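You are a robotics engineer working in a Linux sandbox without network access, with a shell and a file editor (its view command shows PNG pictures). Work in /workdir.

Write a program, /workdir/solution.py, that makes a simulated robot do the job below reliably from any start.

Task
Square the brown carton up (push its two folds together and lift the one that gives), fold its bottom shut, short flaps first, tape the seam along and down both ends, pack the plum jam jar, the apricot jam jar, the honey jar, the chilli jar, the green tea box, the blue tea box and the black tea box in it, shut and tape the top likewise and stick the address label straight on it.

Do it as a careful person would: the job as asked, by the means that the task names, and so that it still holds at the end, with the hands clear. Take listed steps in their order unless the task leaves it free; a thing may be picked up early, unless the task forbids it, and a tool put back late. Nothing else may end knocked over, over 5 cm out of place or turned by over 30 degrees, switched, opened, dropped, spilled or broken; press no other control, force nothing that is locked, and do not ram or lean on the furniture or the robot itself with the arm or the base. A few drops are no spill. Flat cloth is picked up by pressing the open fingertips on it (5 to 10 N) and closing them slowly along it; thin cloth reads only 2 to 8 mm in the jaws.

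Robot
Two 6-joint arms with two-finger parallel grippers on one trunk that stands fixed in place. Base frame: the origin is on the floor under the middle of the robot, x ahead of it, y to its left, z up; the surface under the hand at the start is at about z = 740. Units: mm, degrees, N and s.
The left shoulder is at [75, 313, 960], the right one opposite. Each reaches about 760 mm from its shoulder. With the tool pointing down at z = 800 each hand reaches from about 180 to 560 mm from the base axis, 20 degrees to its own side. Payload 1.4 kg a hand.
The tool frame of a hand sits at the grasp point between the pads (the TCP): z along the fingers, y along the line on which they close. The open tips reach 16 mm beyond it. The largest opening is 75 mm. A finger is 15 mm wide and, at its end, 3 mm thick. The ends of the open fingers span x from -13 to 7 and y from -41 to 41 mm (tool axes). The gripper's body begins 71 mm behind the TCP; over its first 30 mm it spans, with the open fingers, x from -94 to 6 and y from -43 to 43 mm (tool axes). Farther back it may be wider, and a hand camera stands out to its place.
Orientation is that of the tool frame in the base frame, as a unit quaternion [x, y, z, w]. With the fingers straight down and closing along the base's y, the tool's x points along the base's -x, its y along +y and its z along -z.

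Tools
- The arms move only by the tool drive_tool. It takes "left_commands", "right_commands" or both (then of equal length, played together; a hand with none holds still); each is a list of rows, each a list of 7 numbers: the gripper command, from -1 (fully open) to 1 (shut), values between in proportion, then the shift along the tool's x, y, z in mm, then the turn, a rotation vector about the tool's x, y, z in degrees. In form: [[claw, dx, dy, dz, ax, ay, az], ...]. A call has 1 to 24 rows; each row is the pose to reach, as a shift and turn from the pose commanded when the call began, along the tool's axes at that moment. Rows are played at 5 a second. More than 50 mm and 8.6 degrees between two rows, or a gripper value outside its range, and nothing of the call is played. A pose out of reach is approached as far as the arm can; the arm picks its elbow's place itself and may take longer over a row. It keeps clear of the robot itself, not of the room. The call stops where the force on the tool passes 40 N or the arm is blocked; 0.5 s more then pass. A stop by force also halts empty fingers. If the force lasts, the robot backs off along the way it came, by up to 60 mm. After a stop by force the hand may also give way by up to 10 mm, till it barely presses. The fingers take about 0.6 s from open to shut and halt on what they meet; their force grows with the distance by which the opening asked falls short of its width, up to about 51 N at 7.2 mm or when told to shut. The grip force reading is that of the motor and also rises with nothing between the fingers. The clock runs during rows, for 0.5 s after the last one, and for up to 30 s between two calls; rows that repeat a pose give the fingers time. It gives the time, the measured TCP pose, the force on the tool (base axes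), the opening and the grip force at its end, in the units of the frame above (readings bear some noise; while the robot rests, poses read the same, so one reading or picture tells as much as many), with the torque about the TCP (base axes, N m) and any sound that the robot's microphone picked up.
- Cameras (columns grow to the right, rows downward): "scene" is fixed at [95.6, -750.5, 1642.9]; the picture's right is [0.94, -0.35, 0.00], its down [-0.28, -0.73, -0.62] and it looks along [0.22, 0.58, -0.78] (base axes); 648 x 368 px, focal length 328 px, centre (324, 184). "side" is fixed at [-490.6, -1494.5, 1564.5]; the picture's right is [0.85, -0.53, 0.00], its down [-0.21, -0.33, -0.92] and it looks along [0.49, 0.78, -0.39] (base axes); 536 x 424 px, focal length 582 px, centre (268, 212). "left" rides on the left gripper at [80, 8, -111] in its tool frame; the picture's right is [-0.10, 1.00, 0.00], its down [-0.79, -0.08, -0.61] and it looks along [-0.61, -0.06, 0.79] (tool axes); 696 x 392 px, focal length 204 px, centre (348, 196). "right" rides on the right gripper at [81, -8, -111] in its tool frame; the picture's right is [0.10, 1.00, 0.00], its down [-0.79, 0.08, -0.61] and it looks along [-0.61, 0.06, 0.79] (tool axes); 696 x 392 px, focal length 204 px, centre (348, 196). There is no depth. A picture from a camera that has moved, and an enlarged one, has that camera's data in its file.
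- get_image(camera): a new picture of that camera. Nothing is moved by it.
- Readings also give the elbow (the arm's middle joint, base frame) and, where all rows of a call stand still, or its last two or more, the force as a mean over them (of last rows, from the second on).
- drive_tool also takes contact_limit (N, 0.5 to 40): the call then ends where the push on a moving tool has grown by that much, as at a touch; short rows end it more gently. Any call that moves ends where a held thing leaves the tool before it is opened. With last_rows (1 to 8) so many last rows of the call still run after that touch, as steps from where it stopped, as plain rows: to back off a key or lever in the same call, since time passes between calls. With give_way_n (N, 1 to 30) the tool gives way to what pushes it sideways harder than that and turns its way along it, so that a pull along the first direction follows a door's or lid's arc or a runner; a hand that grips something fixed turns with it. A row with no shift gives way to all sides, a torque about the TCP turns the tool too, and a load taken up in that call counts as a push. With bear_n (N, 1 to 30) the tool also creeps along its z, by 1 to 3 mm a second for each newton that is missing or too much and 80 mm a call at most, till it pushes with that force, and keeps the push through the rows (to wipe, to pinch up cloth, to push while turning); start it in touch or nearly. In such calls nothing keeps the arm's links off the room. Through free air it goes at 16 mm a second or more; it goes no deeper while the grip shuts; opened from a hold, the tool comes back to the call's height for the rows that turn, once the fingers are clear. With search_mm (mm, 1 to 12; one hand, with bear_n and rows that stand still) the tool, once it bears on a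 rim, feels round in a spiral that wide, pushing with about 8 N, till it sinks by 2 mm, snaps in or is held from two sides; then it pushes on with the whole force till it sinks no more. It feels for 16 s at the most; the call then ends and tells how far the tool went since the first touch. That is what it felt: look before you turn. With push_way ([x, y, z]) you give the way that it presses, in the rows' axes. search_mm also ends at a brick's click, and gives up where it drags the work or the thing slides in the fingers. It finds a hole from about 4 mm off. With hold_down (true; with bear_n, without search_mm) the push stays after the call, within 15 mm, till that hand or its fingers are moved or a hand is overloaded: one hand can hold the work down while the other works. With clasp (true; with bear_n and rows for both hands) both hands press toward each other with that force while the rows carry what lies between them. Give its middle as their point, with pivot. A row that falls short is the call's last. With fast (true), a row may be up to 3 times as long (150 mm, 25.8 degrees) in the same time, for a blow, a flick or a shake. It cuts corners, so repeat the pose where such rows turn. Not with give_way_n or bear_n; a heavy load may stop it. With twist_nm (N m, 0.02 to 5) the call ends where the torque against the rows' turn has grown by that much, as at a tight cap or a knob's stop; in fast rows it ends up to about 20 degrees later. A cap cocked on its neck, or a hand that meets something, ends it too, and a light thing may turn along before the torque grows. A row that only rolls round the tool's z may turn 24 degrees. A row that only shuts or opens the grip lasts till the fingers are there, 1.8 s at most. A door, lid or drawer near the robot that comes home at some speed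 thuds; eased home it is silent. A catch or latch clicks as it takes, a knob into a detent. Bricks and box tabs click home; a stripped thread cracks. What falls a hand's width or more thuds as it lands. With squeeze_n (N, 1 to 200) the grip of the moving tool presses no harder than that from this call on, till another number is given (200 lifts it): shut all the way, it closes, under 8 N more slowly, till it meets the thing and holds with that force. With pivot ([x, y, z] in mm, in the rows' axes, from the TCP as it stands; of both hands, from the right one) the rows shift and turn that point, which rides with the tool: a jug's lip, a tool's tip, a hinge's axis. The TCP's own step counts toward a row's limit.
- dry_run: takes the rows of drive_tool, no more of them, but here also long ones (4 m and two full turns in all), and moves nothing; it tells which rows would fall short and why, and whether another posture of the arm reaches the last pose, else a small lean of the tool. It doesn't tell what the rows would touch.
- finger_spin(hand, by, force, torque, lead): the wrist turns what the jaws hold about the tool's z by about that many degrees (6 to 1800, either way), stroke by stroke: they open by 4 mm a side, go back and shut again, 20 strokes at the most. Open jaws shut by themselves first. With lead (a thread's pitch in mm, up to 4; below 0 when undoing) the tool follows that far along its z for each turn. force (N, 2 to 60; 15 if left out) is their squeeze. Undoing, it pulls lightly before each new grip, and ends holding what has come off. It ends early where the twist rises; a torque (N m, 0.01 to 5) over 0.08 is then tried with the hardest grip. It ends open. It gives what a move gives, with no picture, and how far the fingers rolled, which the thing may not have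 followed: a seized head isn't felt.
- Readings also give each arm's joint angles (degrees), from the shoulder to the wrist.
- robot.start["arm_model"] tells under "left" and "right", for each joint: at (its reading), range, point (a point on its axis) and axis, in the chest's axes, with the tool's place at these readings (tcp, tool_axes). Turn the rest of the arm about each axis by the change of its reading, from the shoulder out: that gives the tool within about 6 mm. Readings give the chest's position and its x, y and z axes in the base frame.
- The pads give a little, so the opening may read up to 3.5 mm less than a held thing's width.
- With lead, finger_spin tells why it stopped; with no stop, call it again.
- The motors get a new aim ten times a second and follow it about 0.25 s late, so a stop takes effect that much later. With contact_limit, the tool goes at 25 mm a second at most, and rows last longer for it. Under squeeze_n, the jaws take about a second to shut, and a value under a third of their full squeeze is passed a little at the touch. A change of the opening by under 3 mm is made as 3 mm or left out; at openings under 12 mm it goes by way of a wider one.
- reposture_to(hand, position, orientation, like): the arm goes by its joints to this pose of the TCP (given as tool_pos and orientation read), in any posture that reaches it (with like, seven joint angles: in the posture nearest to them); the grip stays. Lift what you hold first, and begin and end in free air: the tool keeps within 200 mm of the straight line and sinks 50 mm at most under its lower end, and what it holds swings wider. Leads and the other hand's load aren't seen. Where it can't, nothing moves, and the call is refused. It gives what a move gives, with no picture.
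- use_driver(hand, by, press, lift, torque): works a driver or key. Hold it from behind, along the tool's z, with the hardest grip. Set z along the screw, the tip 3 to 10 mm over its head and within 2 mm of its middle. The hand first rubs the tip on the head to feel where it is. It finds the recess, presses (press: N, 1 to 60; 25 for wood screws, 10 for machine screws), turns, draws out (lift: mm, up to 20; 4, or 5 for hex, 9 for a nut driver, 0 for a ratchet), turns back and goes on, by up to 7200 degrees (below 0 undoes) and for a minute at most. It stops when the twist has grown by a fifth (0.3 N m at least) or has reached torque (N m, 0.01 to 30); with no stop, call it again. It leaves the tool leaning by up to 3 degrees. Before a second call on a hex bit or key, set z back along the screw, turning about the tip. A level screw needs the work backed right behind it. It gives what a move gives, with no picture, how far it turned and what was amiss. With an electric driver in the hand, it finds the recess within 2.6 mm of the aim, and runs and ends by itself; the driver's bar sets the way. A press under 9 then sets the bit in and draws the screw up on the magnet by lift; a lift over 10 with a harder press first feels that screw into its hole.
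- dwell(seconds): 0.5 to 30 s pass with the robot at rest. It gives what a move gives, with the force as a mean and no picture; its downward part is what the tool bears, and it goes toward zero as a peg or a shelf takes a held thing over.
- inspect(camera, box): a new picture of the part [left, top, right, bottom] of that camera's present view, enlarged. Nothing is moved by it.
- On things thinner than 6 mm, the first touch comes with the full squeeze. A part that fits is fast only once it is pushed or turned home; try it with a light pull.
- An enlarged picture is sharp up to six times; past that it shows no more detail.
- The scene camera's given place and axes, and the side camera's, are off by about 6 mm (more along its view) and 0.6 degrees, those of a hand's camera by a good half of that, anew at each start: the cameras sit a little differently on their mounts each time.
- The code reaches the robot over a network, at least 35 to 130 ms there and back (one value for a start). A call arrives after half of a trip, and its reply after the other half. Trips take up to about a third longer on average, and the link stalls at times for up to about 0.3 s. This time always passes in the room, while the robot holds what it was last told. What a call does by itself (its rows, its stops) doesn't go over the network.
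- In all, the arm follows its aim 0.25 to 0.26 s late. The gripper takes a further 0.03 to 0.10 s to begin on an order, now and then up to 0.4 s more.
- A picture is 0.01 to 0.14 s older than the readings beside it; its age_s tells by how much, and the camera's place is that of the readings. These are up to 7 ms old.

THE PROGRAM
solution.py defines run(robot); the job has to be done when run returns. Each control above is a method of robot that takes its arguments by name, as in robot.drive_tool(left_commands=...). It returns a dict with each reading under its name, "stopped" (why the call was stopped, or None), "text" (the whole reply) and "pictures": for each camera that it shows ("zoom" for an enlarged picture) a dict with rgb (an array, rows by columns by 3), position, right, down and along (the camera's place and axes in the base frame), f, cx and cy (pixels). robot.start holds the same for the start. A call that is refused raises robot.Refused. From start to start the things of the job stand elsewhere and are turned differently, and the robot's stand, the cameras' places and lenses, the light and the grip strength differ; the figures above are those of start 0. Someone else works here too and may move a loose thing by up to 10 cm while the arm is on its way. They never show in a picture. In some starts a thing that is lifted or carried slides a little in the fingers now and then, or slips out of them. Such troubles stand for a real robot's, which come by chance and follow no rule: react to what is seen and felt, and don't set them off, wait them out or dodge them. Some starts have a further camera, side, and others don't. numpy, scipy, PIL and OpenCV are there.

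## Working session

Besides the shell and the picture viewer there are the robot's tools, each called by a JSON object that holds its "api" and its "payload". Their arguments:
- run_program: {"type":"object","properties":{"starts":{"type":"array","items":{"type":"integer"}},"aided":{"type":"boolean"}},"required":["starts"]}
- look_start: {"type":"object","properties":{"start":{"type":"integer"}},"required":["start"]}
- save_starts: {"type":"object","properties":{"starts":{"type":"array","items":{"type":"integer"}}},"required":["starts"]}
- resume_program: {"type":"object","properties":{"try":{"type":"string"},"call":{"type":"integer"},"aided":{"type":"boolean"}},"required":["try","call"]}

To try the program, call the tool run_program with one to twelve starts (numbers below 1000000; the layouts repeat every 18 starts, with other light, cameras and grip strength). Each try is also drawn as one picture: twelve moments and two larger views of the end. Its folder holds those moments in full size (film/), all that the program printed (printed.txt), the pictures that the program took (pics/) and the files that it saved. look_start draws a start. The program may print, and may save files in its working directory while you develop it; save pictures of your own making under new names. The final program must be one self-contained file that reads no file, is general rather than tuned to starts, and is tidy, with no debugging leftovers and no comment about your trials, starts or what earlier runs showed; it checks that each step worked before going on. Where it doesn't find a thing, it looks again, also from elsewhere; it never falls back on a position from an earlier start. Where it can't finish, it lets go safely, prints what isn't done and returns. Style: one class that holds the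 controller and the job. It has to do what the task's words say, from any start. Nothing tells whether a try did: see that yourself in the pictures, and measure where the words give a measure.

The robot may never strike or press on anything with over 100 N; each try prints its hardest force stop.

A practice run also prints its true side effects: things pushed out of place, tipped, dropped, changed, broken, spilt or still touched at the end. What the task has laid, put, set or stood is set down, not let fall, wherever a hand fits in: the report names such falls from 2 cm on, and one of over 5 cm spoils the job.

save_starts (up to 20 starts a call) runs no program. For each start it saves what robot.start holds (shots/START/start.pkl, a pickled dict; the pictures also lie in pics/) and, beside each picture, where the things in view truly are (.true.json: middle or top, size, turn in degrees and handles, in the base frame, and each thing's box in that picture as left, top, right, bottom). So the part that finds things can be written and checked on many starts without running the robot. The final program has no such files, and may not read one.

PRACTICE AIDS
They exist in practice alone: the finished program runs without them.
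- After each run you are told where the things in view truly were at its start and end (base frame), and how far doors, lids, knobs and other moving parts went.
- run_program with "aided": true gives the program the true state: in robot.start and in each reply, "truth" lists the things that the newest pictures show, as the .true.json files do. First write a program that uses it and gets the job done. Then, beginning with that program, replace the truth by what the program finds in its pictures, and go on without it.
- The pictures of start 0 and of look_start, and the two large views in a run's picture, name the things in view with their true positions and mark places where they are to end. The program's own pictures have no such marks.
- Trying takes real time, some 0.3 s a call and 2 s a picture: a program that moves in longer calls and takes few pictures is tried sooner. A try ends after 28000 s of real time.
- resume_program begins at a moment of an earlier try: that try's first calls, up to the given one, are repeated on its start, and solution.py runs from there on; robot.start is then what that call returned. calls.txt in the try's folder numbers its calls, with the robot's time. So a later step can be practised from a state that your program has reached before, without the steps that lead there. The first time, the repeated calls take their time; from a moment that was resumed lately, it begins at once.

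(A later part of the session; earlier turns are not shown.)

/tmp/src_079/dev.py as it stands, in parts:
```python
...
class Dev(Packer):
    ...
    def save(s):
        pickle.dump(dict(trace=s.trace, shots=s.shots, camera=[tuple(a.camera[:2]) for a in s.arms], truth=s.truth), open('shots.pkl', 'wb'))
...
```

View /workdir/runs/079_start83/film.png

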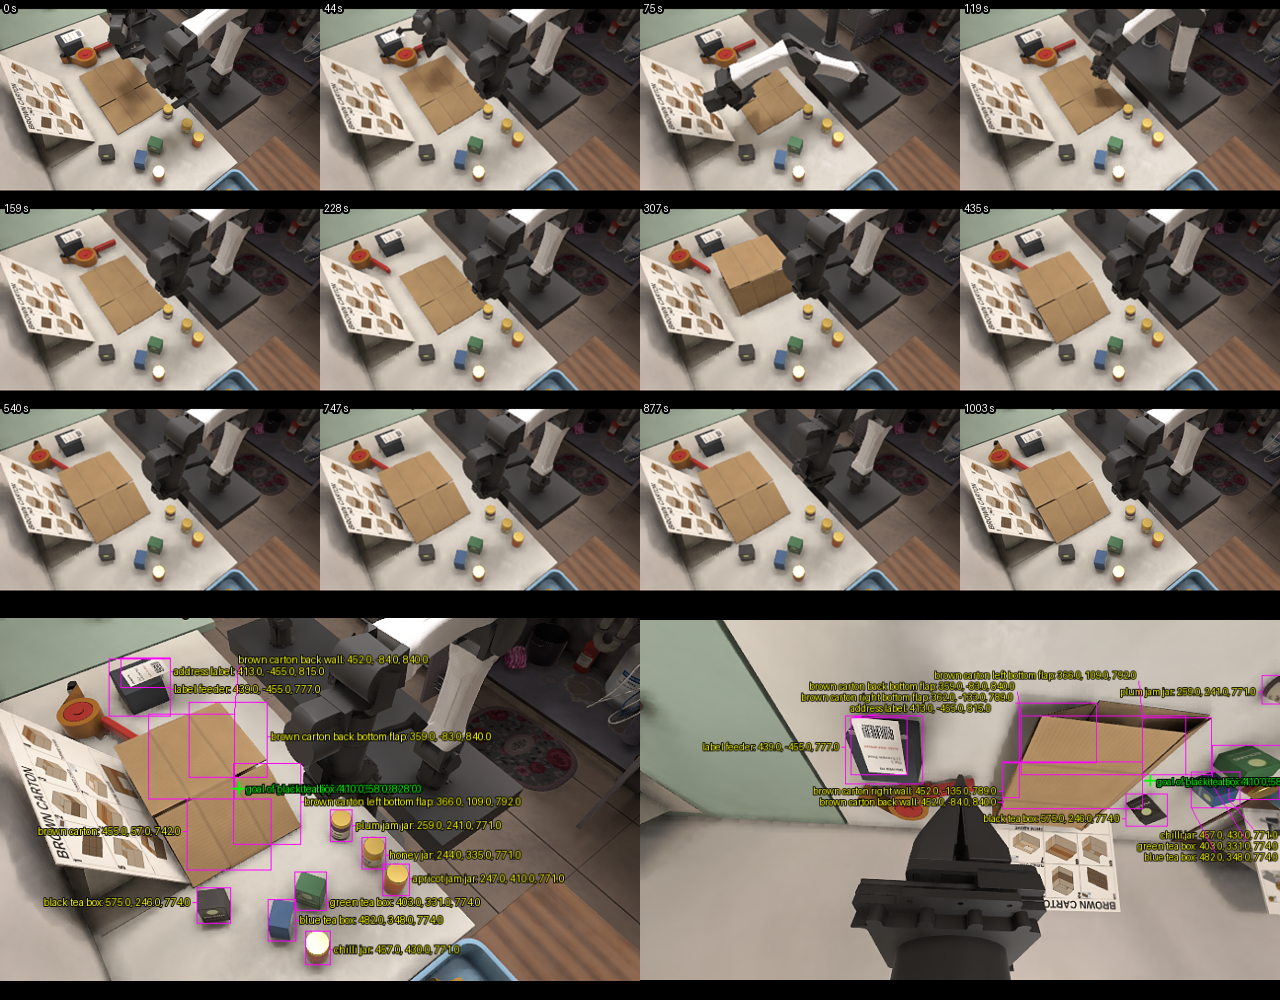

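```bash
cd /workdir && cat src/g_carton.py
```

```text
    # ------------------------------------------------------------ opening and turning the carton

    def flat_site(self):
        """Where the carton would lie if it fell flat, and the angle by which it stands open."""
        angle = 90 + self.carton.x[3] if self.carton.stance else 0
        return shifted(self.carton.x, 0, 85 * cos(angle) - 85), angle

    def prise_open(self, left_lean, right_lean):
        """Push the flat carton's folds together, the right one lifted a little, till the layers part."""
        def push(*stages, step=10):
            self.work([brace(207, -6, min(force, 25), left_lean) for _, force in stages],
                      [lifting(*stage, right_lean) for stage in stages], step=step)

        self.work(brace(214, 15, 0, left_lean), lifter(-217, 20), settle=1)
        self.work(brace(214, -6, 0, left_lean), lifter(-217, 4), step=5)
        push((1, 5), step=6)
        push((8, 8), (8, 11))
        push((8, 25), (8, 25), (8, 25), (12, 22), (18, 16), (30, 10))
        push((45, 7))
        left, right = (self.pose(arm) for arm in self.arms)
        if length(left.p + 16 * left.R[:, 2] - right.p - 16 * right.R[:, 2]) > 404:
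            push((25, 5), (2, 3))
            raise RuntimeError("the carton doesn't open")

    def square_up(self, leans):
        """Open the carton and bend the tube past square, so that it stays."""
        was, hovers = self.flat_site()[0], (brace(220, 150), lifter(-215, 150))
        self.site = (fold_site(was), 0)
        self.approach(*hovers, hold=2)
        self.find_carton(*self.arms, views=[self.photo(arm) for arm in self.arms])
        site, angle = self.flat_site()
        if length(site[:2] - was[:2]) > 20:
            raise RuntimeError("the carton is not where it was")
        start, slide = fold_site(site), np.clip(site[1] + 141, 0, 121) if angle else 121
        self.site, goal = (start, 0), shifted(fold_site(site, .4), 0, -slide)
        for arm, hover in zip(self.arms, hovers):
            self.stay(arm, placed(hover, start))
        self.carton.maybe = [(carton_at(shifted(site, 0, 85 - 85 * cos(each)), each - 90), LYING) for each in (25, 55)]
        if angle:
            self.work(brace(214, 15), lifting(angle - 6, 0, off=25), settle=1)
            self.work(brace(214, -6), lifting(angle - 6, 0, off=10), step=5)
        else:
            self.prise_open(*next(leans))
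        stages = np.linspace(angle or 45, 90, 4)[1:]
        self.work([brace(207, -6, 4)] * 3, [lifting(each, 4) for each in stages], step=14)
        self.work(brace(207, 28, x=-15), step=8)
        self.expect((carton_at(shifted(site, 0, 84 - slide)), LYING),
                    (carton_at(shifted(site, 0, 35 - slide), -35), LYING))
        self.go([placed(brace(207, 29, 0, 35, -15), (start + goal) / 2), placed(brace(207, 26, 0, 60, -15), goal)],
                [placed(overbending(90, 5), x) for x in ((start + goal) / 2, goal)], step=10)
        self.site = (goal, 0)
        self.work(right=[overbending(each) for each in range(90, 146, 5)], step=12)
        self.wait(30)
        self.work(right=[overbending(each) for each in range(140, 69, -10)], step=20)
        self.work([brace(246, 34, 0, 60, -15), brace(266, 230)], [lifter(-124, 200, lean=20, x=-20)] * 2)
        self.find_carton(*self.arms)
        if abs(self.carton.x[3]) > 15:
            raise RuntimeError("the carton doesn't stay square")

    def clasped(self, x, height, half, pitch, lean, push=0):
        """Both hands' poses on two walls, at a place whose y runs from the right hand to the left."""
        return [placed(clasping(side, y, angle, push, lean), x, z)
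                for side, z, y, angle in np.broadcast((-1, 1), height, half, pitch)]

    def clasp(self, x, height, half, pitch, lean, push):
        """Take the carton between both hands' shut fingers."""
        left, right = self.clasped(x, height + 110, half + 45, np.maximum(pitch, 55), lean)
        self.move(self.right, self.reachable(self.right, right))
        self.move(self.left, self.reachable(self.left, left))
        self.go(*zip(*[self.clasped(x, height + lift, half + off, pitch, lean) for lift, off in ((20, 25), (0, 20))]),
                hold=2, settle=1)
        self.go(*zip(*[self.clasped(x, height, half, pitch, lean, force) for force in (0, push)]), step=8, hold=2)

    def bring(self, stages, half, lean, push):
        """Lead the clasped carton through (place, height, pitch) stages, then let go of it."""
        self.go(*zip(*[self.clasped(x, height, half, pitch, lean, push) for x, height, pitch in stages]),
                step=12, turn=3.5, hold=1)
        x, height, pitch = stages[-1]
        self.go(*zip(*[self.clasped(x, height, half + off, pitch, lean) for off in (0, 25)]), step=10)
        self.go(*self.clasped(x, height + 60, half + 70, np.minimum(pitch, 72), lean))

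    def tumble(self, start, low, goal, high, half, pitches, lift, *ways):
        """Lift the carton off-centre between two fingertips, so that it swings down by a quarter turn."""
        first, last = max(pitches[0], np.interp(start[0], (280, 380), (80, 30))), pitches[1]
        self.clasp(start, low, half, first, 42, 6)
        self.expect(*ways)
        stages = [(start + (goal - start) * t, high * sin(90 * t) + low * cos(90 * t) + lift,
                   first + (last - first) * t) for t in np.linspace(0, 1, 9)]
        self.bring(stages + [(goal, high + 4, last), (goal, high - 3, last)], half, 42, 6)
        self.find_carton(*self.arms)

    def slide(self, goal, height, half, lean, push, lift):
        """Clasp the carton in the middle of its end walls and shift it, each hand at its roomiest pitch."""
        places = np.linspace(self.carton.x[:3], goal, 7)

        def room(arm, pitch):
            poses = [placed(clasping(arm.side, half + 8, pitch, 0, lean), x, height) for x in places]
            return self.room(arm, poses, self.things(self.carton)).min()

        pitch = [max(range(44, 87, 3), key=lambda each: room(arm, each)) for arm in self.arms]
        self.clasp(places[0], height, half, pitch, lean, push)
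        self.bring([(x, height + lift, pitch) for x in places[:-1]] + [(goal, height, pitch)], half, lean, push)
        self.shift_carton(goal)
        self.find_carton(*self.arms)

    def off_spot(self, name, distance, turn):
        away = self.carton.x[:3] - self.spot(name)
        return length(away[:2]) > distance or abs(away[2]) > turn

    def true_up(self):
        """Push the lying tube's top over till it is square, against the left hand lower down."""
        x, heights = shifted(self.carton.x, -30), vec(80, 150)
        self.clasp(x, heights, vec(122, 122 - 63 * sin(self.carton.x[3])), 50, 42, 2)
        self.bring([(x, heights, 50)] * 8, vec(122, 110), 42, 4.5)
        self.carton.x[3] = 0
        self.find_carton(*self.arms)

    def stand_bottom_up(self):
        carton, goal = self.carton, self.spot("folding")
        if carton.stance is LYING:
            if carton.x[0] < 425:
                self.slide(goal + (40, 0, -10), 90, 122, 42, 6, 8)
            if carton.x[3] < -10:
                self.true_up()
            self.tumble(shifted(carton.x, -30), 90, goal, 166.5, 122, (32, 95), 14,
                        (carton_at(goal), BOTTOM_UP), (carton_at(shifted(goal, 30)), LYING))
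        if carton.stance is not BOTTOM_UP:
            raise RuntimeError("the carton doesn't stand up")

    def straighten(self):
        """Take the standing tube by both short flaps and bend it a little past square."""
        start, goal = self.carton.x[:4], np.r_[self.spot("folding"), 0]
        goal[3] = 11 if start[3] < 0 else -3
        self.site = (start, 187)
        self.approach(*[astride(arm.side, start[3], 49, 60) for arm in self.arms])
        self.work(*[astride(arm.side, start[3], 49, 35) for arm in self.arms], settle=1)
        self.work(*[astride(arm.side, start[3], 49) for arm in self.arms], step=15)
        if not all([1 < self.jaws(arm, SHUT) < 8 for arm in self.arms]):
            raise RuntimeError("a hand has missed its short flap")
        self.go(*[[placed(astride(arm.side, x[3], SHUT), x, 187) for x in np.linspace(start, goal, 6)[1:]]
                  for arm in self.arms], step=15, turn=4, hold=2, settle=1)
        self.site = (goal, 187)
        self.work(*[astride(arm.side, 3, SHUT) for arm in self.arms])
        self.work(*[astride(arm.side, 3, 30) for arm in self.arms], hold=3)
        self.work(*[astride(arm.side, 3, 30, 60) for arm in self.arms])
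        self.carton.x[:4] = *goal[:3], 0
        self.find_carton(*self.arms)

    def turn_upright(self):
        """Two quarter turns, each lifting the side that is to be on top."""
        carton, spot = self.carton, self.spot("turning")

        def grip(ahead):
            return shifted(vec(*carton.x[:2], wrap(carton.x[2] - 90, 180)), ahead)

        def at(ahead, yaw=90, flaps=0):
            return carton_at(spot + (ahead, 0, yaw), 0, [flaps] * 4)

        if carton.stance is BOTTOM_UP:
            self.tumble(grip(-50), 134, spot, 170, 87, (60, 95), 20,
                        (at(2), ON_END), (at(-50), UPRIGHT), (at(50, 90, 90), BOTTOM_UP))
        if carton.stance is ON_END:
            way = int(np.sign(sin(carton.x[2])))
            self.tumble(grip(-33 * way), 100, spot - (16 + 24 * way, 0, 0), 84, 87, (45, 90)[::way], 20,
                        (at(-16), UPRIGHT), (at(9 * way - 16, 90 * way), ON_END),
                        (at(-57 * way - 16, -90 * way), ON_END))
        if carton.stance is not UPRIGHT:
            raise RuntimeError("the carton doesn't turn upright")

    def drag_to(self, name):
        """Slide the open, upright carton to a spot by its far flap."""
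        for _ in range(3):
            start, goal = self.carton.x[:3], self.spot(name)
            if not self.off_spot(name, 18, 6):
                return
            self.site = (start, 102.5)
            self.approach(dragging(49, 70))
            self.work(dragging(49, 40), settle=1)
            self.work(dragging(49), step=15)
            self.jaws(self.left, SHUT)
            self.go([placed(dragging(SHUT), start + (goal - start) * t, 102.5) for t in np.linspace(.2, 1, 5)],
                    step=15, turn=4, settle=1)
            self.site = (goal, 102.5)
            self.jaws(self.left, 26)
            self.work(dragging(26, 70))
            self.shift_carton(goal)
            self.find_carton(*self.arms)
        raise RuntimeError("the carton doesn't slide into place")

    def shift_carton(self, x):
        """Note the carton's new place; what is packed goes along."""
        self.goods = [good for good in self.goods if not good.packed]
        self.carton.x = np.r_[x, self.carton.x[3:]]

    # ------------------------------------------------------------ folding

    def crease_short_flaps(self, height, right, most):
        """Bend both short flaps past shut and hold them there, so that they spring back only a little."""
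        def both(angles, push=0, off=0):
            return [[flap(angle, min(max(angle, 0) / 10, push), off) for angle in angles]
                    for flap in (left_flap, right)]

        self.site = (self.carton.x, height)
        self.approach(moved(left_flap(-15, 0, 25), 70 * Z), moved(right(-15, 0, 15), 70 * Z))
        self.work(left_flap(-15, 0, 15), right(-15, 0, 10), hold=1, settle=1)
        self.work(*both(np.linspace(0, 48, 5), 4.5), step=15, hold=1)
        self.work(*both(np.linspace(60, most, 5), 4.5), step=15, hold=1)
        self.wait(20)
        self.work(*both((100, 85, 70, 52), off=6))
        self.work(moved(left_flap(52, 0, 6), vec(0, 35, 70)), moved(right(52, 0, 6), 40 * Z))

    def hold_short_flaps(self, rest, push):
        """The left hand pushes its flap down until the right hand has both."""
        self.work(keeping(rest, 0, 15), wedge(rest, 0, 25))
        self.work([keeping(rest + 5), keeping(80, 4), keeping(100, 4.5)], step=10, hold=1)
        self.settle(self.right)
        self.work(right=[wedge(rest), wedge(75, 3), wedge(85, 3.5), wedge(93, 3.5)], step=8, hold=1)
        pressing = [wedge(100 if push > 6 else 91)._replace(force=vec(0, 1.2, -force))
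                    for force in np.linspace(5.5, push, 3)]
        leaving = [keeping(92, 1)] + [moved(keeping(85, 0, 8), vec(0, y, z)) for y, z in ((12, 0), (65, 55))]
        self.work(leaving, pressing, step=15)

    def free_short_flaps(self):
        self.work(right=[wedge(93), wedge(93, grip=26), wedge(93, grip=SHUT), wedge(93, 0, 75, SHUT), HOVERING])

    def pinch_flap(self, flap, angle):
        """Take a long flap by its left end and turn it at least far enough to keep the short flaps down."""
        opening = 34 if angle else 60
        self.work(pinching(flap, angle, opening, back=60), settle=1)
        self.work(pinching(flap, angle, opening), step=15)
        if not 1 < self.jaws(self.left, SHUT) < 8:
            raise RuntimeError("the left hand has missed a long flap")
        self.work([pinching(flap, each, push=4) for each in np.linspace(angle, 42, 4)], step=10, turn=4, hold=1)

    def long_flaps(self):
        """The angles of the near and the far long flap; those not yet folded count as upright."""
        return [min(angle, 84) if angle > 20 else 0 for angle in self.carton.x[6:]]

    def shut_far_flap(self, first):
        stages = ((8, 6), (20, 7), (33, 7), (45, 7), (60, 7), (75, 8), (86, 9), (90, 18))
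        stages = [stage for stage in stages if stage[0] > first]
        self.work([sweeping(FAR, *stage) for stage in [(first, 0)] + stages], step=8, hold=1)
        self.work(right=[holding(90), holding(90, 0, 30), moved(holding(90, 0, 70), vec(-50, -90, 0))])
        self.carton.x[4:] = 90
        self.find_carton(self.right)
        if self.carton.x[6:].min() < 72:
            raise RuntimeError("the long flaps are not shut")

    def fold_near_bottom_flap(self):
        """Fold the short flaps, then the near long one. By that the left hand also swings the carton round."""
        carton, goal, angle = self.carton, self.spot("taping"), self.long_flaps()[0]
        if angle:
            self.site = (carton.x, 187)
            self.approach(pinching(NEAR, angle, 34, back=60), HOVERING)
            self.pinch_flap(NEAR, angle)
        else:
            for _ in range(3):
                if carton.x[4:6].max() < 25 and (abs(carton.x[3]) > 4 or self.off_spot("folding", 25, 6)):
                    self.straighten()
            self.crease_short_flaps(187, right_flap, 112)
            carton.x[4:6] = 70
            self.find_carton(*self.arms)
            self.site = (carton.x, 187)
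            self.approach(keeping(65, 0, 60), wedge(65, 0, 70))
            self.hold_short_flaps(65, 5.5)
            self.pinch_flap(NEAR, 0)
            self.free_short_flaps()
        self.go(*[[placed(pose, x, 187) for x in np.linspace(carton.x[:3], goal, 7)[1:]]
                  for pose in (pinching(NEAR, 42, push=2), HOVERING)], step=12, turn=3, hold=2)
        self.shift_carton(goal)
        self.site = (goal, 187)
        self.work([pinching(NEAR, each, push=4) for each in (55, 65, 72)], step=10, turn=4, hold=1)
        self.work(right=holding(72, 0, 30), settle=1)
        self.work(right=[holding(72), holding(72, 6)], step=10, hold=1)
        self.work(pinching(NEAR, 70, 18), hold=2)
        self.work([pinching(NEAR, 66, 18, back=25), pinching(NEAR, 60, 18, back=60)])

    def fold_bottom(self):
        """Fold the flaps that aren't folded yet. The left hand is left holding the long ones shut."""
        near, far = self.long_flaps()
        if near < 72:
            self.fold_near_bottom_flap()
        else:
            if self.off_spot("taping", 25, 7):
                self.slide(self.spot("taping"), 140, 124, 27, 6, 0)
            self.site = (self.carton.x, 187)
            self.approach(pinching(FAR, 0, 60, back=90), holding(near, 0, 30))
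        self.work(right=[holding(80, 7), holding(90, 11)], step=8, hold=1)
        if far < 42:
            self.pinch_flap(FAR, far)
            self.work([pinching(FAR, angle, push=4) for angle in (55, 65, 72)], step=10, turn=4, hold=1)
            self.wait(10)
            self.work([pinching(FAR, angle, push=2) for angle in (60, 45)], step=10, turn=5)
            self.work(pinching(FAR, 42, 26), hold=2)
            self.work(pinching(FAR, 42, 26, back=60))
        first = max(far - 5, 38)
        self.work([moved(sweeping(FAR, first, 0, 35), vec(6, y, 0)) for y in (70, 0)], settle=1)
        self.shut_far_flap(first)

    def fold_top(self):
        """Likewise on the packed carton, which is heavy enough for the long flaps to be pushed over."""
        near, far = (max(angle - 5, 0) for angle in self.long_flaps())
        outside = sweeping(NEAR, near, 0, near / 3, 12)
        if near:
            if self.off_spot("closing", 25, 7):
                self.slide(self.spot("closing"), 64, 124, 27, 9, 0)
            self.site = (self.carton.x, 102.5)
            self.approach(moved(outside, vec(0, 50, 30)), HOVERING)
            self.work([outside, sweeping(NEAR, near)], step=15)
        else:
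            self.drag_to("closing")
            self.crease_short_flaps(102.5, right_top_flap, 106)
            self.hold_short_flaps(60, 11)
            self.work([moved(outside, vec(0, 50, 15)), outside], settle=1)
            self.work([sweeping(NEAR, *stage) for stage in ((0, 0), (8, 6), (20, 8), (33, 8), (45, 8), (54, 8))],
                      step=8, hold=2)
            self.free_short_flaps()
        stages = [stage for stage in ((62, 9), (75, 10), (88, 11)) if stage[0] > near]
        self.work([sweeping(NEAR, *stage) for stage in stages], step=8, hold=1)
        self.work(right=holding(88, 0, 30), settle=1)
        self.work(right=[holding(88), holding(90, 14)], step=10, hold=1)
        self.work([sweeping(NEAR, 88), sweeping(NEAR, 88, 0, 100), sweeping(FAR, far, 0, 50 + far / 2, 12),
                   sweeping(FAR, far, 0, far / 3, 12)], settle=1)
        self.shut_far_flap(far)
```

```bash
cd /workdir && cat src/e_sight.py; awk '$2>295 && $2<470' runs/079_start83/calls.txt | awk '{printf "%s:%s:%s ", $1,$2,substr($4,1,3)}'; echo; ls runs/079_start83/pics | grep png | head -70 | tr '\n' ' '
```

```text
    # ------------------------------------------------------------ what stands where

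    def surroundings(self):
        """The leaflet, the wall and what stands on the neighbouring tables."""
        near, middle, half = (self.table.near, self.table.middle, 240) if self.table else (160, 0, 450)
        aside = 845 if self.table else 700
        return [Block(vec(near + 515, middle - 15, 873), rot(Y, 33), vec(5, half, 162)),
                Block(vec(near + 720, 0, 1000), np.eye(3), vec(100, 1000, 600)),
                Block(vec(500, middle + aside, TABLE), np.eye(3), vec(400, 220, 110)),
                Block(vec(500, middle - aside - 150, TABLE), np.eye(3), vec(400, 220, 100))]

    def things(self, but=None):
        """The things of the job that no hand has, as blocks."""
        away = [id(thing) for thing in (but, self.left.held, self.right.held)]
        blocks = [good_block(good) for good in self.goods if id(good) not in away]
        if self.carton and self.carton is not but:
            blocks += [block for way in self.carton_ways() for block in carton_blocks(*way)]
        if self.gun and id(self.gun) not in away:
            blocks += gun_blocks(self.gun.x)
        if self.label and self.label is not but:
            blocks.append(block_at(self.label.x, (12, 0, 38), (75, 60, 38)))
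        return blocks

    def carton_ways(self):
        """How the carton is thought to stand, and how else it may, each as (x, stance)."""
        return [(self.carton.x, self.carton.stance)] + self.carton.maybe

    def obstacles(self):
        unseen = [] if self.surveyed else [Block(vec(500, 0, TABLE), np.eye(3), vec(350, 750, 75))]
        return self.surroundings() + self.things() + unseen

    def on_table(self, p, margin):
        x, y = p[..., 0] - self.table.near, p[..., 1] - self.table.middle
        return (x > margin) & (abs(y) < 615 - margin) & (x < np.where(abs(y + 15) < 210 + margin, 430, 615) - margin)

    # ------------------------------------------------------------ finding things

    def survey(self):
        """Calibrate both arms on the flat carton, then find the table and all that is on it."""
        self.rest(self.right, self.left)
        views, guess, yaws = [self.photo(arm) for arm in self.arms], vec(430, -20, 0), np.arange(-60., 61, 5)
        spread = (.5, .7, .7, 3, 1.5, 3, 10, 10, 10, 3, 3, 6, .4, .4, .4)

        def calibrated(x):
            self.left.errors, self.right.errors = x[3:18], x[18:]
            for view in views:
                self.aim_camera(view)
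            return flat_carton(x)

        for _ in range(3):
            guess = scan(views, "board", flat_carton, guess, (200, 220), yaws, step=20)[0][0]
            views = []
            for arm in (self.right, self.left):
                views += self.photos(arm, vec(*guess[:2], TABLE), 310, 12, rises=(48, 90), spread=True)
                self.rest(arm)
            starts = scan(views, "board", flat_carton, guess, (140, 140), yaws, step=20, count=2)
            best = max((fit(views, "board", calibrated, np.r_[x, np.zeros(30)], (30, 30, 10, *spread, *spread),
                            reaches=(30, 25, 18, 12, 8, 5, 3, 3)) for x, _ in starts), key=lambda one: one.support)
            sound = best.support > .75 and (best.matched < .4 * best.seen).sum() < 3
            calibrated(best.x * sound)
            for arm in self.arms:
                arm.aim = self.pose(arm)._replace(grip=SHUT)
            if sound:
                break
        else:
            raise RuntimeError("the flat carton is not to be seen")
        self.carton = SimpleNamespace(name="the carton", x=best.x[:3], stance=None, maybe=[])
        views += self.photos(self.right, vec(430, -430, TABLE), 380, 3)
        self.rest(self.right)
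        views += self.photos(self.left, vec(470, 330, TABLE), 400, 4)
        chart = carve(views, "white", 0)
        ahead, across = np.median(chart[:, 60:-60], 1), np.median(chart[50:90, 200:], 0)
        self.table = SimpleNamespace(near=GRID[2 + (ahead[4:] - ahead[:-4])[:60].argmax(), 0, 0],
                                     middle=GRID[0, 202 + (across[4:] - across[:-4]).argmin(), 1] - 615)
        self.rest(self.left)
        side = vec(self.table.near + 180, self.table.middle - 400, 0)
        self.gun = SimpleNamespace(name="the tape gun", x=side)
        self.find_gun(views[24:27], 250)
        self.gun.home = self.gun.x
        self.label = SimpleNamespace(name="the label", x=side, stuck=False)
        self.find_label(views[24:27], 250)
        self.find_goods(views)
        self.surveyed = True

    def locate(self, thing, name, guesses, views, extent, arms, tries=3):
        """Fit a thing to pictures, else to new ones from elsewhere. Gives the number of the best guess.

        A guess is (shape, x, spread), the first the likeliest; extent is the span, turn and step of the search.
        """
        others = [corners(block) for block in self.things(thing)]
        for attempt in range(tries):
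            if attempt or not views:
                views = self.views_of(np.vstack(guesses[0][0](thing.x)).mean(0), arms, 3 - len(arms) + attempt)
            fits = [search(views, name, *guess, others, *extent) for guess in guesses]
            k = np.argmax([one.support - .001 * length(one.x[:2] - guess[1][:2]) + .04 * (guess is guesses[0])
                           for one, guess in zip(fits, guesses)])
            if fits[k].support > .6 - .07 * attempt and fits[k].errors[:2].max() < 3:
                thing.x = fits[k].x
                return k
        raise RuntimeError(f"{thing.name} is not to be seen")

    def views_of(self, target, arms, count=1, distance=360, rises=(38, 75)):
        views = []
        for arm in arms:
            views += self.photos(arm, target, distance, count, rises=rises)
            if len(arms) > 1:
                self.rest(arm)
        return views

    def find_gun(self, views=None, span=110):
        extent = span, 176 if span > 150 else 32, 10
        self.locate(self.gun, "red", [(gun_shape, self.gun.x, (15, 15, 10))], views, extent, [self.right])

    def find_label(self, views, span=110):
        extent = span, 64 if span > 150 else 32, 8
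        self.locate(self.label, "white", [(label_shape, self.label.x, (15, 15, 10))], views, extent, [self.right])

    def find_carton(self, *arms, views=None, turn=32):
        """Measure the carton's stance, place, shear and upper flaps, by the cameras of the given hands."""
        def spread(stance):
            return (20, 20, 8, .3 if stance.lower else 8, *[3 if stance is LYING else 6] * 4) if stance else (20, 20, 8)

        ways = self.carton_ways()
        guesses = [(carton_shape(stance), x, spread(stance)) for x, stance in ways]
        best = self.locate(self.carton, "board", guesses, views, (120, turn, 12), arms)
        self.carton.stance, self.carton.maybe = ways[best][1], []

    def expect(self, *ways):
        """Note the ways (x, stance) in which the carton may come to stand, the likeliest first."""
        (self.carton.x, self.carton.stance), *self.carton.maybe = ways

    def find_goods(self, views):
        """Find the goods that are not on the list, looking over the table part by part if need be."""
        spots = ((200, 350), (380, 400), (250, 50), (250, -250), (150, 450), (400, 200))
        for ahead, aside in (*spots, (None, None)):
            for name, count in GOODS.items():
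                missing = count - sum(good.look == name for good in self.goods)
                for merit, good in self.candidates(views, name, missing) if missing else ():
                    free = all(length(good.x[:2] - other.x[:2]) > 38 for other in self.goods)
                    if missing and free and merit > .3:
                        self.goods.append(good)
                        missing -= 1
            if len(self.goods) == sum(GOODS.values()):
                return
            if ahead:
                arm, target = self.left if aside > 0 else self.right, vec(self.table.near + ahead, aside, TABLE)
                self.rest(self.other(arm))
                views = views[-8:] + self.photos(arm, target, 360, 3)
        raise RuntimeError("not all the goods are to be seen")

    def candidates(self, views, name, count):
        """Goods of one look that the pictures may show, standing or lying, the likeliest first."""
        others, found = [corners(block) for block in self.things()], []
        ways = ((JAR[0], 0), (JAR[1], 0), (JAR[1], 180)) if name == "gold" else product(TEA, (0,))
        for size, turn in ways:
            height, yaws = 60 if size is JAR[0] else 23, turn + np.arange(0, 1 if size is JAR[0] else 180, 15.)
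            for p in peaks(carve(views, name, height, others) * self.on_table(GRID, 10), count + 2):
                good = SimpleNamespace(name="a good", look=name, size=size, floor=0.0, packed=False)
                near = [view for view in views if not sample(view.hidden, project(view, p + Z * height), 1.0)]
                near = sorted(near, key=lambda view: length((view.p - p) * (1, 1, .3)))[:5]
                if len(near) > 1:
                    x, score = scan(near, name, good_shape(good), p * (1, 1, 0), (30, 30), yaws, others, 5)[0]
                    result = fit(near, name, good_shape(good), x, (10, 10, 20), others, (6, 4, 3))
                    good.x, doubt = result.x, .1 if standing(size) else .13 if self.surveyed else .2
                    if size is JAR[1]:
                        doubt += .5 * max(.7 - carve(near, "dull", 0, others, place([JAR_FOOT], good.x)[0]).mean(), 0)
                    found.append(((score + result.support) / 2 - doubt, good))
        return sorted(found, key=lambda entry: -entry[0])

119:296.6:dri 120:298.5:dri 121:298.6:get 122:301.5:dri 123:303.7:dri 124:303.8:get 125:306.7:dri 126:309.4:dri 127:311.6:dri 128:313.6:dri 129:315.8:dri 130:319.2:dri 131:321.0:dri 132:322.2:dri 133:324.1:dri 134:324.2:get 135:327.0:dri 136:329.1:dri 137:329.2:get 138:331.8:dri 139:334.4:dri 140:337.4:dri 141:339.4:dri 142:340.4:dri 143:342.6:dri 144:348.1:dri 145:349.7:dri 146:351.5:dri 147:353.1:dri 148:356.2:dri 149:356.3:get 150:359.5:dri 151:363.2:dri 152:363.3:get 153:365.8:dri 154:369.0:dri 155:369.1:get 156:372.8:dri 157:372.8:get 158:376.7:dri 159:379.2:dri 160:379.3:get 161:383.8:dri 162:383.9:get 163:388.8:dri 164:393.4:dri 165:393.5:get 166:397.0:dri 167:397.1:get 168:402.6:dri 169:403.8:dri 170:403.9:get 171:409.3:dri 172:410.7:dri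 173:413.6:dri 174:413.7:get 175:418.8:dri 176:418.9:get 177:424.4:dri 178:429.8:dri 179:429.9:get 180:434.6:dri 181:437.1:dri 182:438.7:dri 183:439.5:rep 184:440.5:dri 185:442.1:dri 186:442.9:rep 187:444.4:dri 188:446.0:dri 189:449.4:dri 190:449.5:get 191:452.8:dri 192:455.4:dri 193:455.4:get 194:458.1:dri 195:462.6:dri 196:465.0:dri 197:467.0:dri 198:469.2:dri 
000_left.png 000_right.png 000_scene.png 000_side.png 004_left.png 005_right.png 007_right.png 010_right.png 012_right.png 015_right.png 017_right.png 020_right.png 022_right.png 026_right.png 029_right.png 031_right.png 034_right.png 036_right.png 042_left.png 044_left.png 047_left.png 051_left.png 053_left.png 056_left.png 058_left.png 064_left.png 066_left.png 069_left.png 071_left.png 074_left.png 078_right.png 082_right.png 087_right.png 092_left.png 096_left.png 098_left.png 103_left.png 109_right.png 125_right.png 130_left.png 131_right.png 150_left.png 153_right.png 165_left.png 168_right.png 181_left.png 185_right.png 188_left.png 190_left.png 193_right.png 196_right.png 199_left.png 201_left.png 204_left.png 209_right.png 211_right.png 214_right.png 226_left.png 229_right.png 240_left.png 244_right.png 247_left.png 249_left.png 252_right.png 256_right.png 261_left.png 263_left.png 265_left.png 269_right.png 271_right.png 
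```

```bash
cd /workdir && python - <<'EOF'
from PIL import Image, ImageDraw
d='runs/079_start83/pics/'
n=['150_left','153_right','165_left','168_right','181_left','185_right','188_left','190_left','193_right']
W=Image.new('RGB',(3*560,3*315))
for k,f in enumerate(n):
    im=Image.open(d+f+'.png').convert('RGB').resize((560,315)); ImageDraw.Draw(im).text((4,4),f,fill='yellow'); W.paste(im,(k%3*560,k//3*315))
W.save('view/a.png')
EOF
grep -n get_image runs/079_start83/calls.txt | awk '{print $1,$2}' | sed -n 34,50p | tr '\n' ';'
```

```text
85:85 203.2;100:100 223.5;104:104 233.2;105:105 233.3;121:121 298.6;124:124 303.8;134:134 324.2;137:137 329.2;149:149 356.3;152:152 363.3;155:155 369.1;157:157 372.8;160:160 379.3;162:162 383.9;165:165 393.5;167:167 397.1;170:170 403.9;
```

View /workdir/view/a.png

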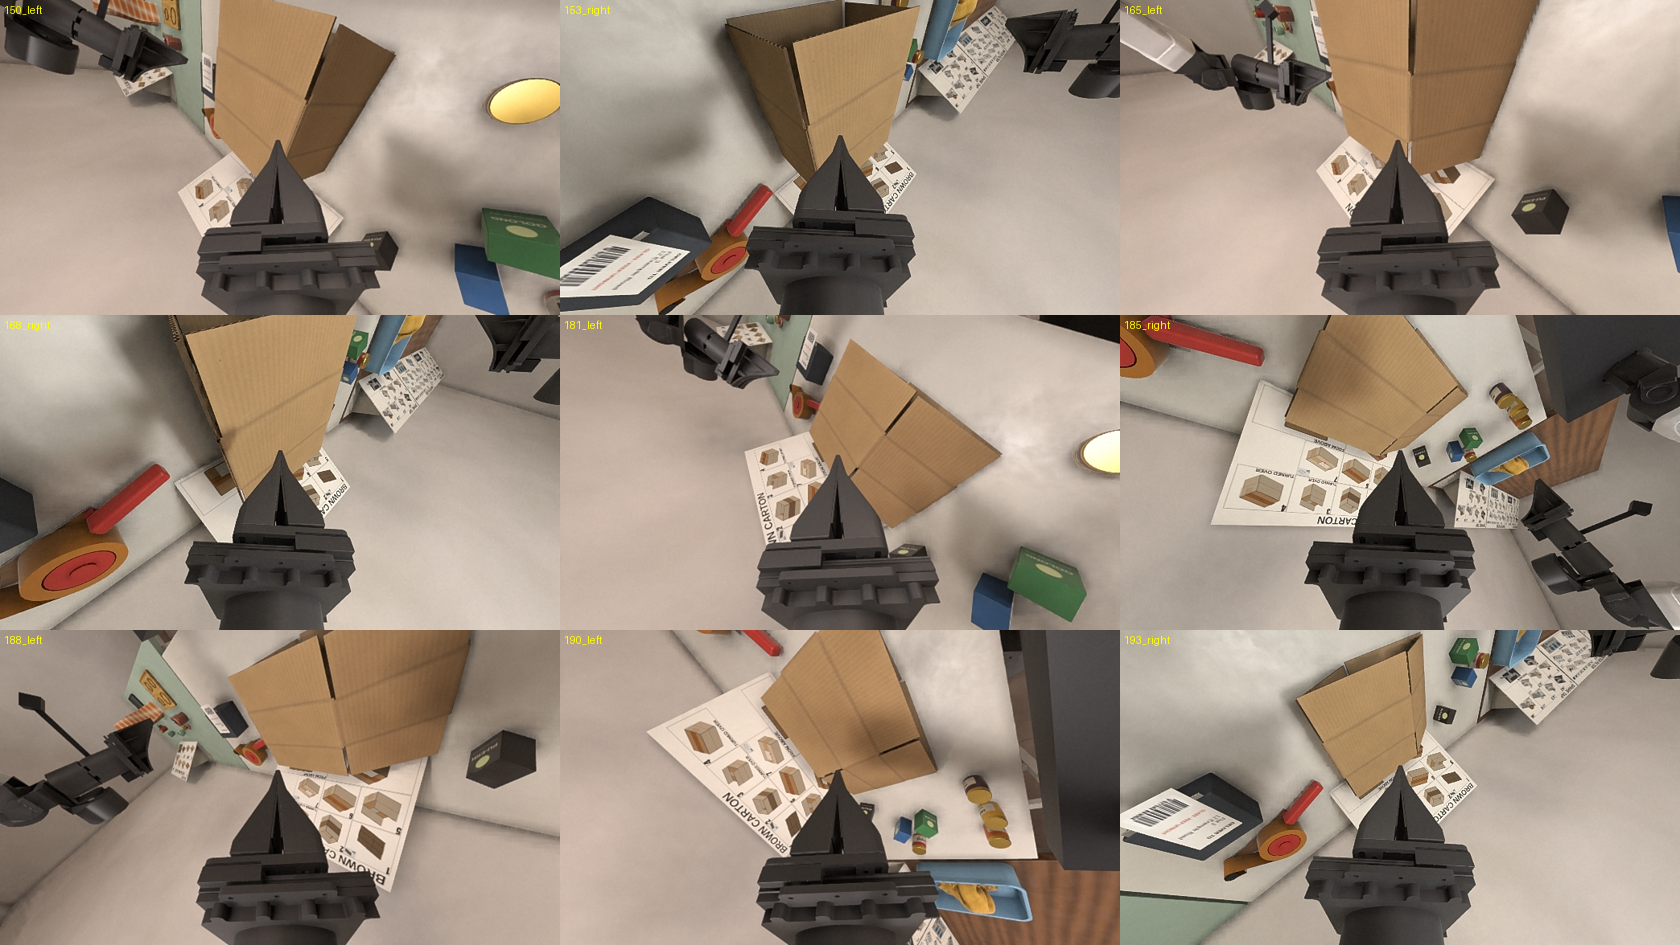

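```bash
cd /workdir && for s in 78 79 80 81 82 84 85 86 87 88 89; do echo -n "$s: "; grep reposture runs/079_start$s/calls.txt | awk '{printf "%s@%s ", $1,$2}'; echo; done; cat src/h_tape.py; sed -n 95,230p src/f_goods.py
```

```text
78: 174@342.5 177@346.1 196@381.0 199@384.5 
79: 147@288.2 150@291.6 422@883.3 
80: 154@299.2 157@302.5 264@559.3 266@561.6 470@976.1 475@988.3 485@1007.8 496@1028.1 509@1054.9 
81: 401@853.1 
82: 
84: 
85: 240@536.1 242@538.9 299@666.0 
86: 477@1008.8 
87: 390@860.2 
88: 163@346.0 166@349.5 
89: 302@707.9 305@711.2 343@791.1 
    # ------------------------------------------------------------ the tape gun

    def gun_room(self, places, grip):
        """The right hand's room at the gun's handle, for each place of the gun."""
        poses = [placed(grip, x, GUN_HEIGHT) for x in places]
        blocks = self.surroundings() + self.things(self.gun)
        return np.minimum(self.room(self.right, poses, blocks, 49),
                          self.room(self.right, [moved(pose, 45 * Z) for pose in poses], blocks, 49))

    def parking(self):
        """A place out of the way where the hand can take the gun by either grip."""
        places = vec(*product(range(200, 560, 20), range(-640, -200, 20), [*range(-140, -30, 10), *range(30, 141, 10)]))
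        balls = gun_balls(places)
        blocks = self.surroundings() + self.things(self.gun) + self.reserved()
        free = np.min([gap(balls, block).min(1) for block in blocks], 0)
        keep = self.on_table(balls[:, 4:], 15).all(1) & (free > 12)
        places, balls, free = places[keep], balls[keep], free[keep]
        room = np.min([free, self.gun_room(places, MOVING_GRIP), self.gun_room(places, TAPING_GRIP)], 0)
        cost = 6 * ~self.on_table(balls, 0).all(1) + .01 * abs(places - self.gun.x) @ (1, 1, 2)
        best = np.argsort(cost - np.minimum(room, 28))[:200]
        room = np.minimum(room[best], self.apart(balls[best], self.swept(self.right)[None]).min(1))
        if room.max(initial=0) < 4:
            raise RuntimeError("there is no place for the tape gun")
        return places[best[(np.minimum(room, 28) - cost[best]).argmax()]]

    def take_gun(self, grip):
        arm, gun = self.right, self.gun
        was = gun.x
        hover = self.reachable(arm, backed(placed(grip, was, GUN_HEIGHT), 85, grip=60))
        self.move(arm, hover, hold=2)
        self.find_gun([self.photo(arm)])
        if length(gun.x[:2] - was[:2]) > 25:
            raise RuntimeError("the tape gun is not where it was")
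        self.stay(arm, hover)
        pose = placed(grip, gun.x, GUN_HEIGHT)
        self.drive(arm, backed(pose, 52, grip=49), step=20, settle=1)
        self.take(arm, gun, pose, 23, 200, lambda: self.note_grip(grip))

    def lay_gun(self, x):
        arm, gun = self.right, self.gun
        self.move(arm, moved(placed(gun.grip, x, GUN_HEIGHT), 45 * Z), step=20)
        self.put(arm, placed(gun.grip, x, GUN_HEIGHT), 28)
        gun.x = x

    def move_gun(self, x):
        """Lay the gun at a place, by a grip that the hand can reach at both ends."""
        grip = max((MOVING_GRIP, TAPING_GRIP), key=lambda grip: self.gun_room([self.gun.x, x], grip).min())
        self.take_gun(grip)
        self.lay_gun(x)
        self.find_gun([self.photo(self.right)])

    def return_gun(self):
        gun = self.gun
        for _ in range(3):
            if length(gun.x[:2] - gun.home[:2]) < 15 and abs(wrap(gun.x[2] - gun.home[2])) < 6:
                return
            self.move_gun(gun.home)
        raise RuntimeError("the tape gun doesn't stay in its place")

    def park_gun(self):
        """Lay the gun where it is out of the way and can be taken for taping, unless it lies so."""
        for _ in range(3):
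            balls = gun_balls(self.gun.x[None])
            room = min(self.gun_room([self.gun.x], TAPING_GRIP)[0],
                       self.apart(balls, self.swept(self.right)[None]).min(),
                       *[gap(balls, block).min() for block in self.reserved()])
            if room > 0:
                return
            self.move_gun(self.parking())

    def check_grip(self):
        """Measure how the gun lies in the fingers, from the outline of its roll."""
        arm, gun = self.right, self.gun
        view = self.photo(arm)
        hand = self.true_pose(arm, view.q)

        def grip(x):
            return Pose(gun.grip.p + x[:3], Rotation.from_rotvec(x[3:], degrees=True).as_matrix() @ gun.grip.R)

        def shape(x):
            return [(GUN_ROLL - grip(x).p) @ grip(x).R @ hand.R.T + hand.p]

        best = max((fit([view], "tape", shape, vec(0, 0, 0, 0, pitch, 0), (5, 3, 5, 2, 7, 2), reaches=(22, 14, 8, 4, 3))
                    for pitch in (0, -7, 7)), key=lambda one: one.support)
        if best.support < .55:
            raise RuntimeError("the tape gun doesn't lie right in the hand")
        self.note_grip(grip(best.x))

    def note_grip(self, grip):
        self.gun.grip = grip
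        self.carry(self.right, np.c_[(GUN_BALLS[:, :3] - grip.p) @ grip.R, GUN_BALLS[:, 3]], GUN_WEIGHT,
                   (GUN_CENTRE - grip.p) @ grip.R, (ROLLER - grip.p) @ grip.R)

    def roll(self, *stages, **options):
        self.work(right=[rolling(self.gun.grip, *stage) for stage in stages], **{"step": 8, "hold": 1, **options})

    def start_tape(self, height):
        """Take the gun and roll it up the right end wall, till the tape is heard to run."""
        self.park_gun()
        self.take_gun(TAPING_GRIP)
        self.site, roller = (self.carton.x, height), self.right.point
        self.approach(right=rolling(self.gun.grip, -200, 50, 85), step=20, hold=3)
        self.check_grip()
        if length(self.right.point - roller) > 20:
            raise RuntimeError("the tape gun has turned in the fingers")
        self.roll((-175, -20, 92), (-150, -46, 94), step=20, settle=2)
        self.ripped = False
        self.roll((-130, -46, 94), (-130, -46, 94, 6.5 * Y), (-130, -46, 94, 6.5 * Y), (-130, -10, 94, 6.5 * Y))
        if not self.ripped:
            self.roll((-150, -10, 94), (-190, 20, 88), step=20)
            raise RuntimeError("the tape doesn't take on the wall")

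    def tape(self, height):
        """Roll the tape up one end wall, along the seam and down the other, and cut it there."""
        arm, gun, roll = self.right, self.gun, self.roll

        def roller():
            p, R = self.pose(arm)[:2]
            return (p + R @ arm.point - (*self.carton.x[:2], TABLE + height)) @ rot(Z, self.carton.x[2])

        self.attempt(self.start_tape, [arm], height)
        for z in range(-5, 40, 5):
            roll((-130, z, 94, 2 * Y))
            if roller()[1] > -119:
                break
        roll((-112, 16, 92), (-110, 14, 92, -6.5 * Z), step=6)
        roll((-60, 14, 86, -8 * Z), (-15, 14, 84, -10 * Z))
        self.work([sweeping(FAR, 90), sweeping(FAR, 90, 0, 25), moved(anchoring(30), 25 * Y), anchoring(10)])
        self.work([anchoring(0), anchoring(0, 15)], step=8, hold=1)
        roll((60, 14, 62, -8 * Z), (108, 14, 45, -6.5 * Z), turn=3)
        roll((112, 14, 42), (130, 14, 42), (138, 0, 42), (134, -10, 42))
        roll((131, -10, 42, -6.5 * Y), (131, -10, 42, -6.5 * Y), (131, -46, 40, -6.5 * Y))
        roll((131, -46, 58, -3 * Y), turn=3)
        roll((140, -50, 58), (180, -50, 58))
        roll((180, 50, 62), (60, 50, 80), (-170, 50, 90), step=20, hold=3)
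        self.check_hold(arm)
        with suppress(RuntimeError):
            self.check_grip()
        self.work([anchoring(0), anchoring(40)])
        self.carton.maybe = [(carton_at(self.carton.x, 0, FLAP_STAGES[3]), self.carton.stance)]
        self.rest(self.left)
        self.lay_gun(gun.x)

    def check_tape(self, height):
        """Look from both ends for the strip: all along the seam, and down both end walls."""
        carton, views = self.carton, []
        spots = [(vec(0, y, height + 2), Z) for y in range(-100, 101, 25)]
        spots += [(vec(0, end * 123.5, height - down), end * Y) for end in (-1, 1) for down in (12, 28)]

        def shows(view, point, normal):
            points = place([point + np.outer((-45, -9, 9, 45), X)], carton.x)[0]
            pixels = project(view, points)
            red, _, blue = sample(view.colour, pixels).T + .01
            brighter, bluer = (values[1:3].sum() / values[::3].sum() for values in (red, blue / red))
            facing = unit(view.p - points[1]) @ rot(Z, carton.x[2]) @ normal > .15
            return facing and not sample(view.hidden, pixels, 1.0).any() and brighter - bluer > .13

        for count in (1, 2):
            for arm in (self.right, self.left):
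                target, end = place([vec(0, -80 * arm.side, height - 10)], carton.x)[0], carton.x[2] - 90 * arm.side
                views += self.photos(arm, target, 280, count, rises=(30, 55), turns=(end - 46, end - 10), squint=45)
                self.rest(arm)
            self.find_carton(*self.arms, views=views)
            bare = [normal for point, normal in spots if not any(shows(view, point, normal) for view in views)]
            if len(bare) < 2 and all(normal is Z for normal in bare) and carton.x[6:].min() > 75:
                return
        raise RuntimeError("the tape is not all on")
        return max(goods, key=lambda good: self.graded(good, shifting_grips(good.size)[::3])[0][0])

    def take_good(self, good, hand):
        arm, was = self.left, good.x
        hover = self.reachable(arm, moved(placed(hand, was, good.floor), 50 * Z, grip=70))
        self.move(arm, hover, hold=2)
        self.check_good(good, [self.photo(arm)])
        if length(good.x[:2] - was[:2]) > 22:
            raise RuntimeError("a good is not where it was")
        self.stay(arm, hover)
        pose = placed(hand, good.x, good.floor)
        self.drive(arm, self.reachable(arm, moved(pose, 30 * Z)), step=20, settle=1)
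        balls = np.c_[(corners(good_block(good), -14) - pose.p) @ pose.R, np.full(8, 16)]
        self.take(arm, good, pose, good.size[abs(hand.R[:, 1]).argmax()], 20, lambda: self.carry(arm, balls))

    def check_good(self, good, views):
        """Measure a good anew. If the pictures don't show it so, it is looked for from several sides."""
        guess = good_shape(good), good.x, (8, 8, .01 if good.size is JAR[0] else 10)
        try:
            self.locate(good, good.look, [guess], views, (20, 0, 5), [self.left], 1)
        except RuntimeError:
            self.forget(good)
            self.find_goods(self.views_of(vec(*good.x[:2], TABLE + 30), [self.left], 3))
            found = self.goods[-1]
            if found.look != good.look or found.size is not good.size or length(found.x[:2] - good.x[:2]) > 22:
                raise RuntimeError("a good is not as it was")
            turn = 0 if good.size is JAR[0] else wrap(found.x[2] - good.x[2], 360 if good.look == "gold" else 180)
            good.x, self.goods[-1] = vec(*found.x[:2], good.x[2] + turn), good

    def forget(self, good):
        self.goods = [other for other in self.goods if other is not good]

    def free_spots(self, good):
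        """Places where a good is out of the way, and their merits: clear of other things and within easy reach."""
        spots = GRID[::4, ::4].reshape(-1, 3)
        reach = length((spots - shoulder(-1))[:, :2])
        keep = self.on_table(spots, 42) & (reach > 230) & (reach < 600) & (spots[:, 1] > 100)
        spots, reach = spots[keep] + 35 * Z, reach[keep]
        free = np.min([gap(np.c_[spots, np.full(len(spots), 32)], block) for block in self.things(good)], 0)
        clear = self.leeway([Block(spot, np.eye(3), vec(30, 30, 35)) for spot in spots], self.left)
        merit = np.minimum(free, 42) - .15 * np.maximum(reach - 450, 0) - 99 * ((clear < 14) | (free < 15))
        merit -= .01 * length(spots[:, :2] - good.x[:2])
        best = list(product([k for k in np.argsort(-merit)[:60] if merit[k] > -50], range(0, 360, 20)))
        if not best:
            raise RuntimeError("there is no free spot for a good")
        return [vec(*spots[k, :2], yaw) for k, yaw in best], vec(*[merit[k] for k, _ in best])

    def set_aside(self, good):
        """Move a good to a free spot from where the next move is easy. A lying one is stood up if it can be."""
        def room(hand):
            return self.grip_room(good, [placed(hand, x) for x in places])

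        arm, (places, merit), options = self.left, self.free_spots(good), {}
        kinds = [shifting_grips(good.size), shifting_grips(good.size, (-20, 20))]
        for least, grips in product((3, -8), kinds if standing(good.size) else [righting_grips(good.size), *kinds]):
            size = grips[0].size
            following = packing_grips(size, 180) if standing(size) else righting_grips(size)
            prospect = merit + 3 * np.clip(np.max([room(grip.before) for grip in following], 0), -10, 14)
            for here, grip in self.graded(good, grips):
                slant = round(grip.after.R[2, 0], 2)
                if here > least and slant not in options:
                    there = room(grip.after)
                    score = np.where(there > 3, 2 * np.minimum(there, min(here, 18)) + prospect, -np.inf)
                    options[slant] = score.max(), grip, places[score.argmax()]
            options = {slant: option for slant, option in options.items() if option[0] > -np.inf}
            if options:
                break
        else:
            raise RuntimeError("there is no way to move a good")
        _, grip, x = max(options.values(), key=lambda option: option[0])
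        self.take_good(good, grip.before)
        pose = placed(grip.after, x)
        self.move(arm, self.reachable(arm, moved(pose, 45 * Z)), step=30)
        self.put(arm, pose, 22)
        good.x, good.size, good.floor = x, grip.size, 0.0
        self.check_good(good, [self.photo(arm)])

    def all_goods(self):
        if len(self.goods) < sum(GOODS.values()):
            self.find_goods([])
        return [good for good in self.goods if not good.packed]

    def make_room(self):
        """Move the goods that are in the way of the work on the carton."""
        for _ in range(10):
            goods = self.all_goods()
            leeway = self.leeway([good_block(good) for good in goods], self.left)
            if leeway.min(initial=99) > 6:
                return self.rest(self.left)
            self.set_aside(self.handiest([good for good, each in zip(goods, leeway) if each <= 6]))
        raise RuntimeError("there is no room for the carton")

    def pack_next(self, post):
        """Pack one good, jars first, or bring one within reach that can't be packed from where it is."""
        arm, goods = self.left, self.all_goods()
        ready = [(*self.graded(good, packing_grips(good.size, 10 if good.look == "gold" else 180))[0], good)
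                 for good in goods if standing(good.size)]
        jars = [good for good in goods if good.look == "gold"]
        ready = [way for way in ready if way[0] > 8 and (way[-1].look == "gold" or not jars)]
        if not ready:
            return self.set_aside(self.handiest(jars or goods))
        _, grip, good = max(ready, key=lambda way: way[0])
        done = sum(other.packed and (other.look == "gold") == bool(jars) for other in self.goods)
        x, y, yaw = SLOTS["jar" if jars else "tea"][done]
        floor = 7 if abs(y) > 20 else 3.5
        self.take_good(good, grip.before)
        self.stay(self.right, post)
        self.find_carton(self.right, views=[self.photo(self.right)])
        self.stay(self.right, post)
        slot = shifted(self.carton.x, x, y, yaw)
        pose = placed(packing_grips(good.size, 360)[0].after, slot, floor)
        over = shifted(self.carton.x, .85 * x, np.clip(y, 0, 75))
        shaft = [self.reachable(arm, Pose(vec(*where[:2], TABLE + z), pose.R))
                 for where, z in ((over, 285), (over, 210), (slot, 150))]
        self.move(arm, shaft[0], step=35)
        self.drive(arm, shaft[1:], step=20)
        self.put(arm, pose, 12)
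        good.x, good.floor, good.packed = slot, floor, True
        self.drive(arm, shaft[::-1])

    def pack(self):
        self.rest(self.left)
        middle = vec(*self.carton.x[:2], TABLE + 90)
        post = self.viewpoints(self.right, middle, 420, rises=(30, 50), turns=(-130, -70))[0]
        self.stay(self.right, post)
        for _ in range(20):
            if sum(good.packed for good in self.goods) == sum(GOODS.values()):
                return self.rest(self.left, self.right)
            self.attempt(self.pack_next, [self.left], post)
        raise RuntimeError("the goods don't come within reach")
```

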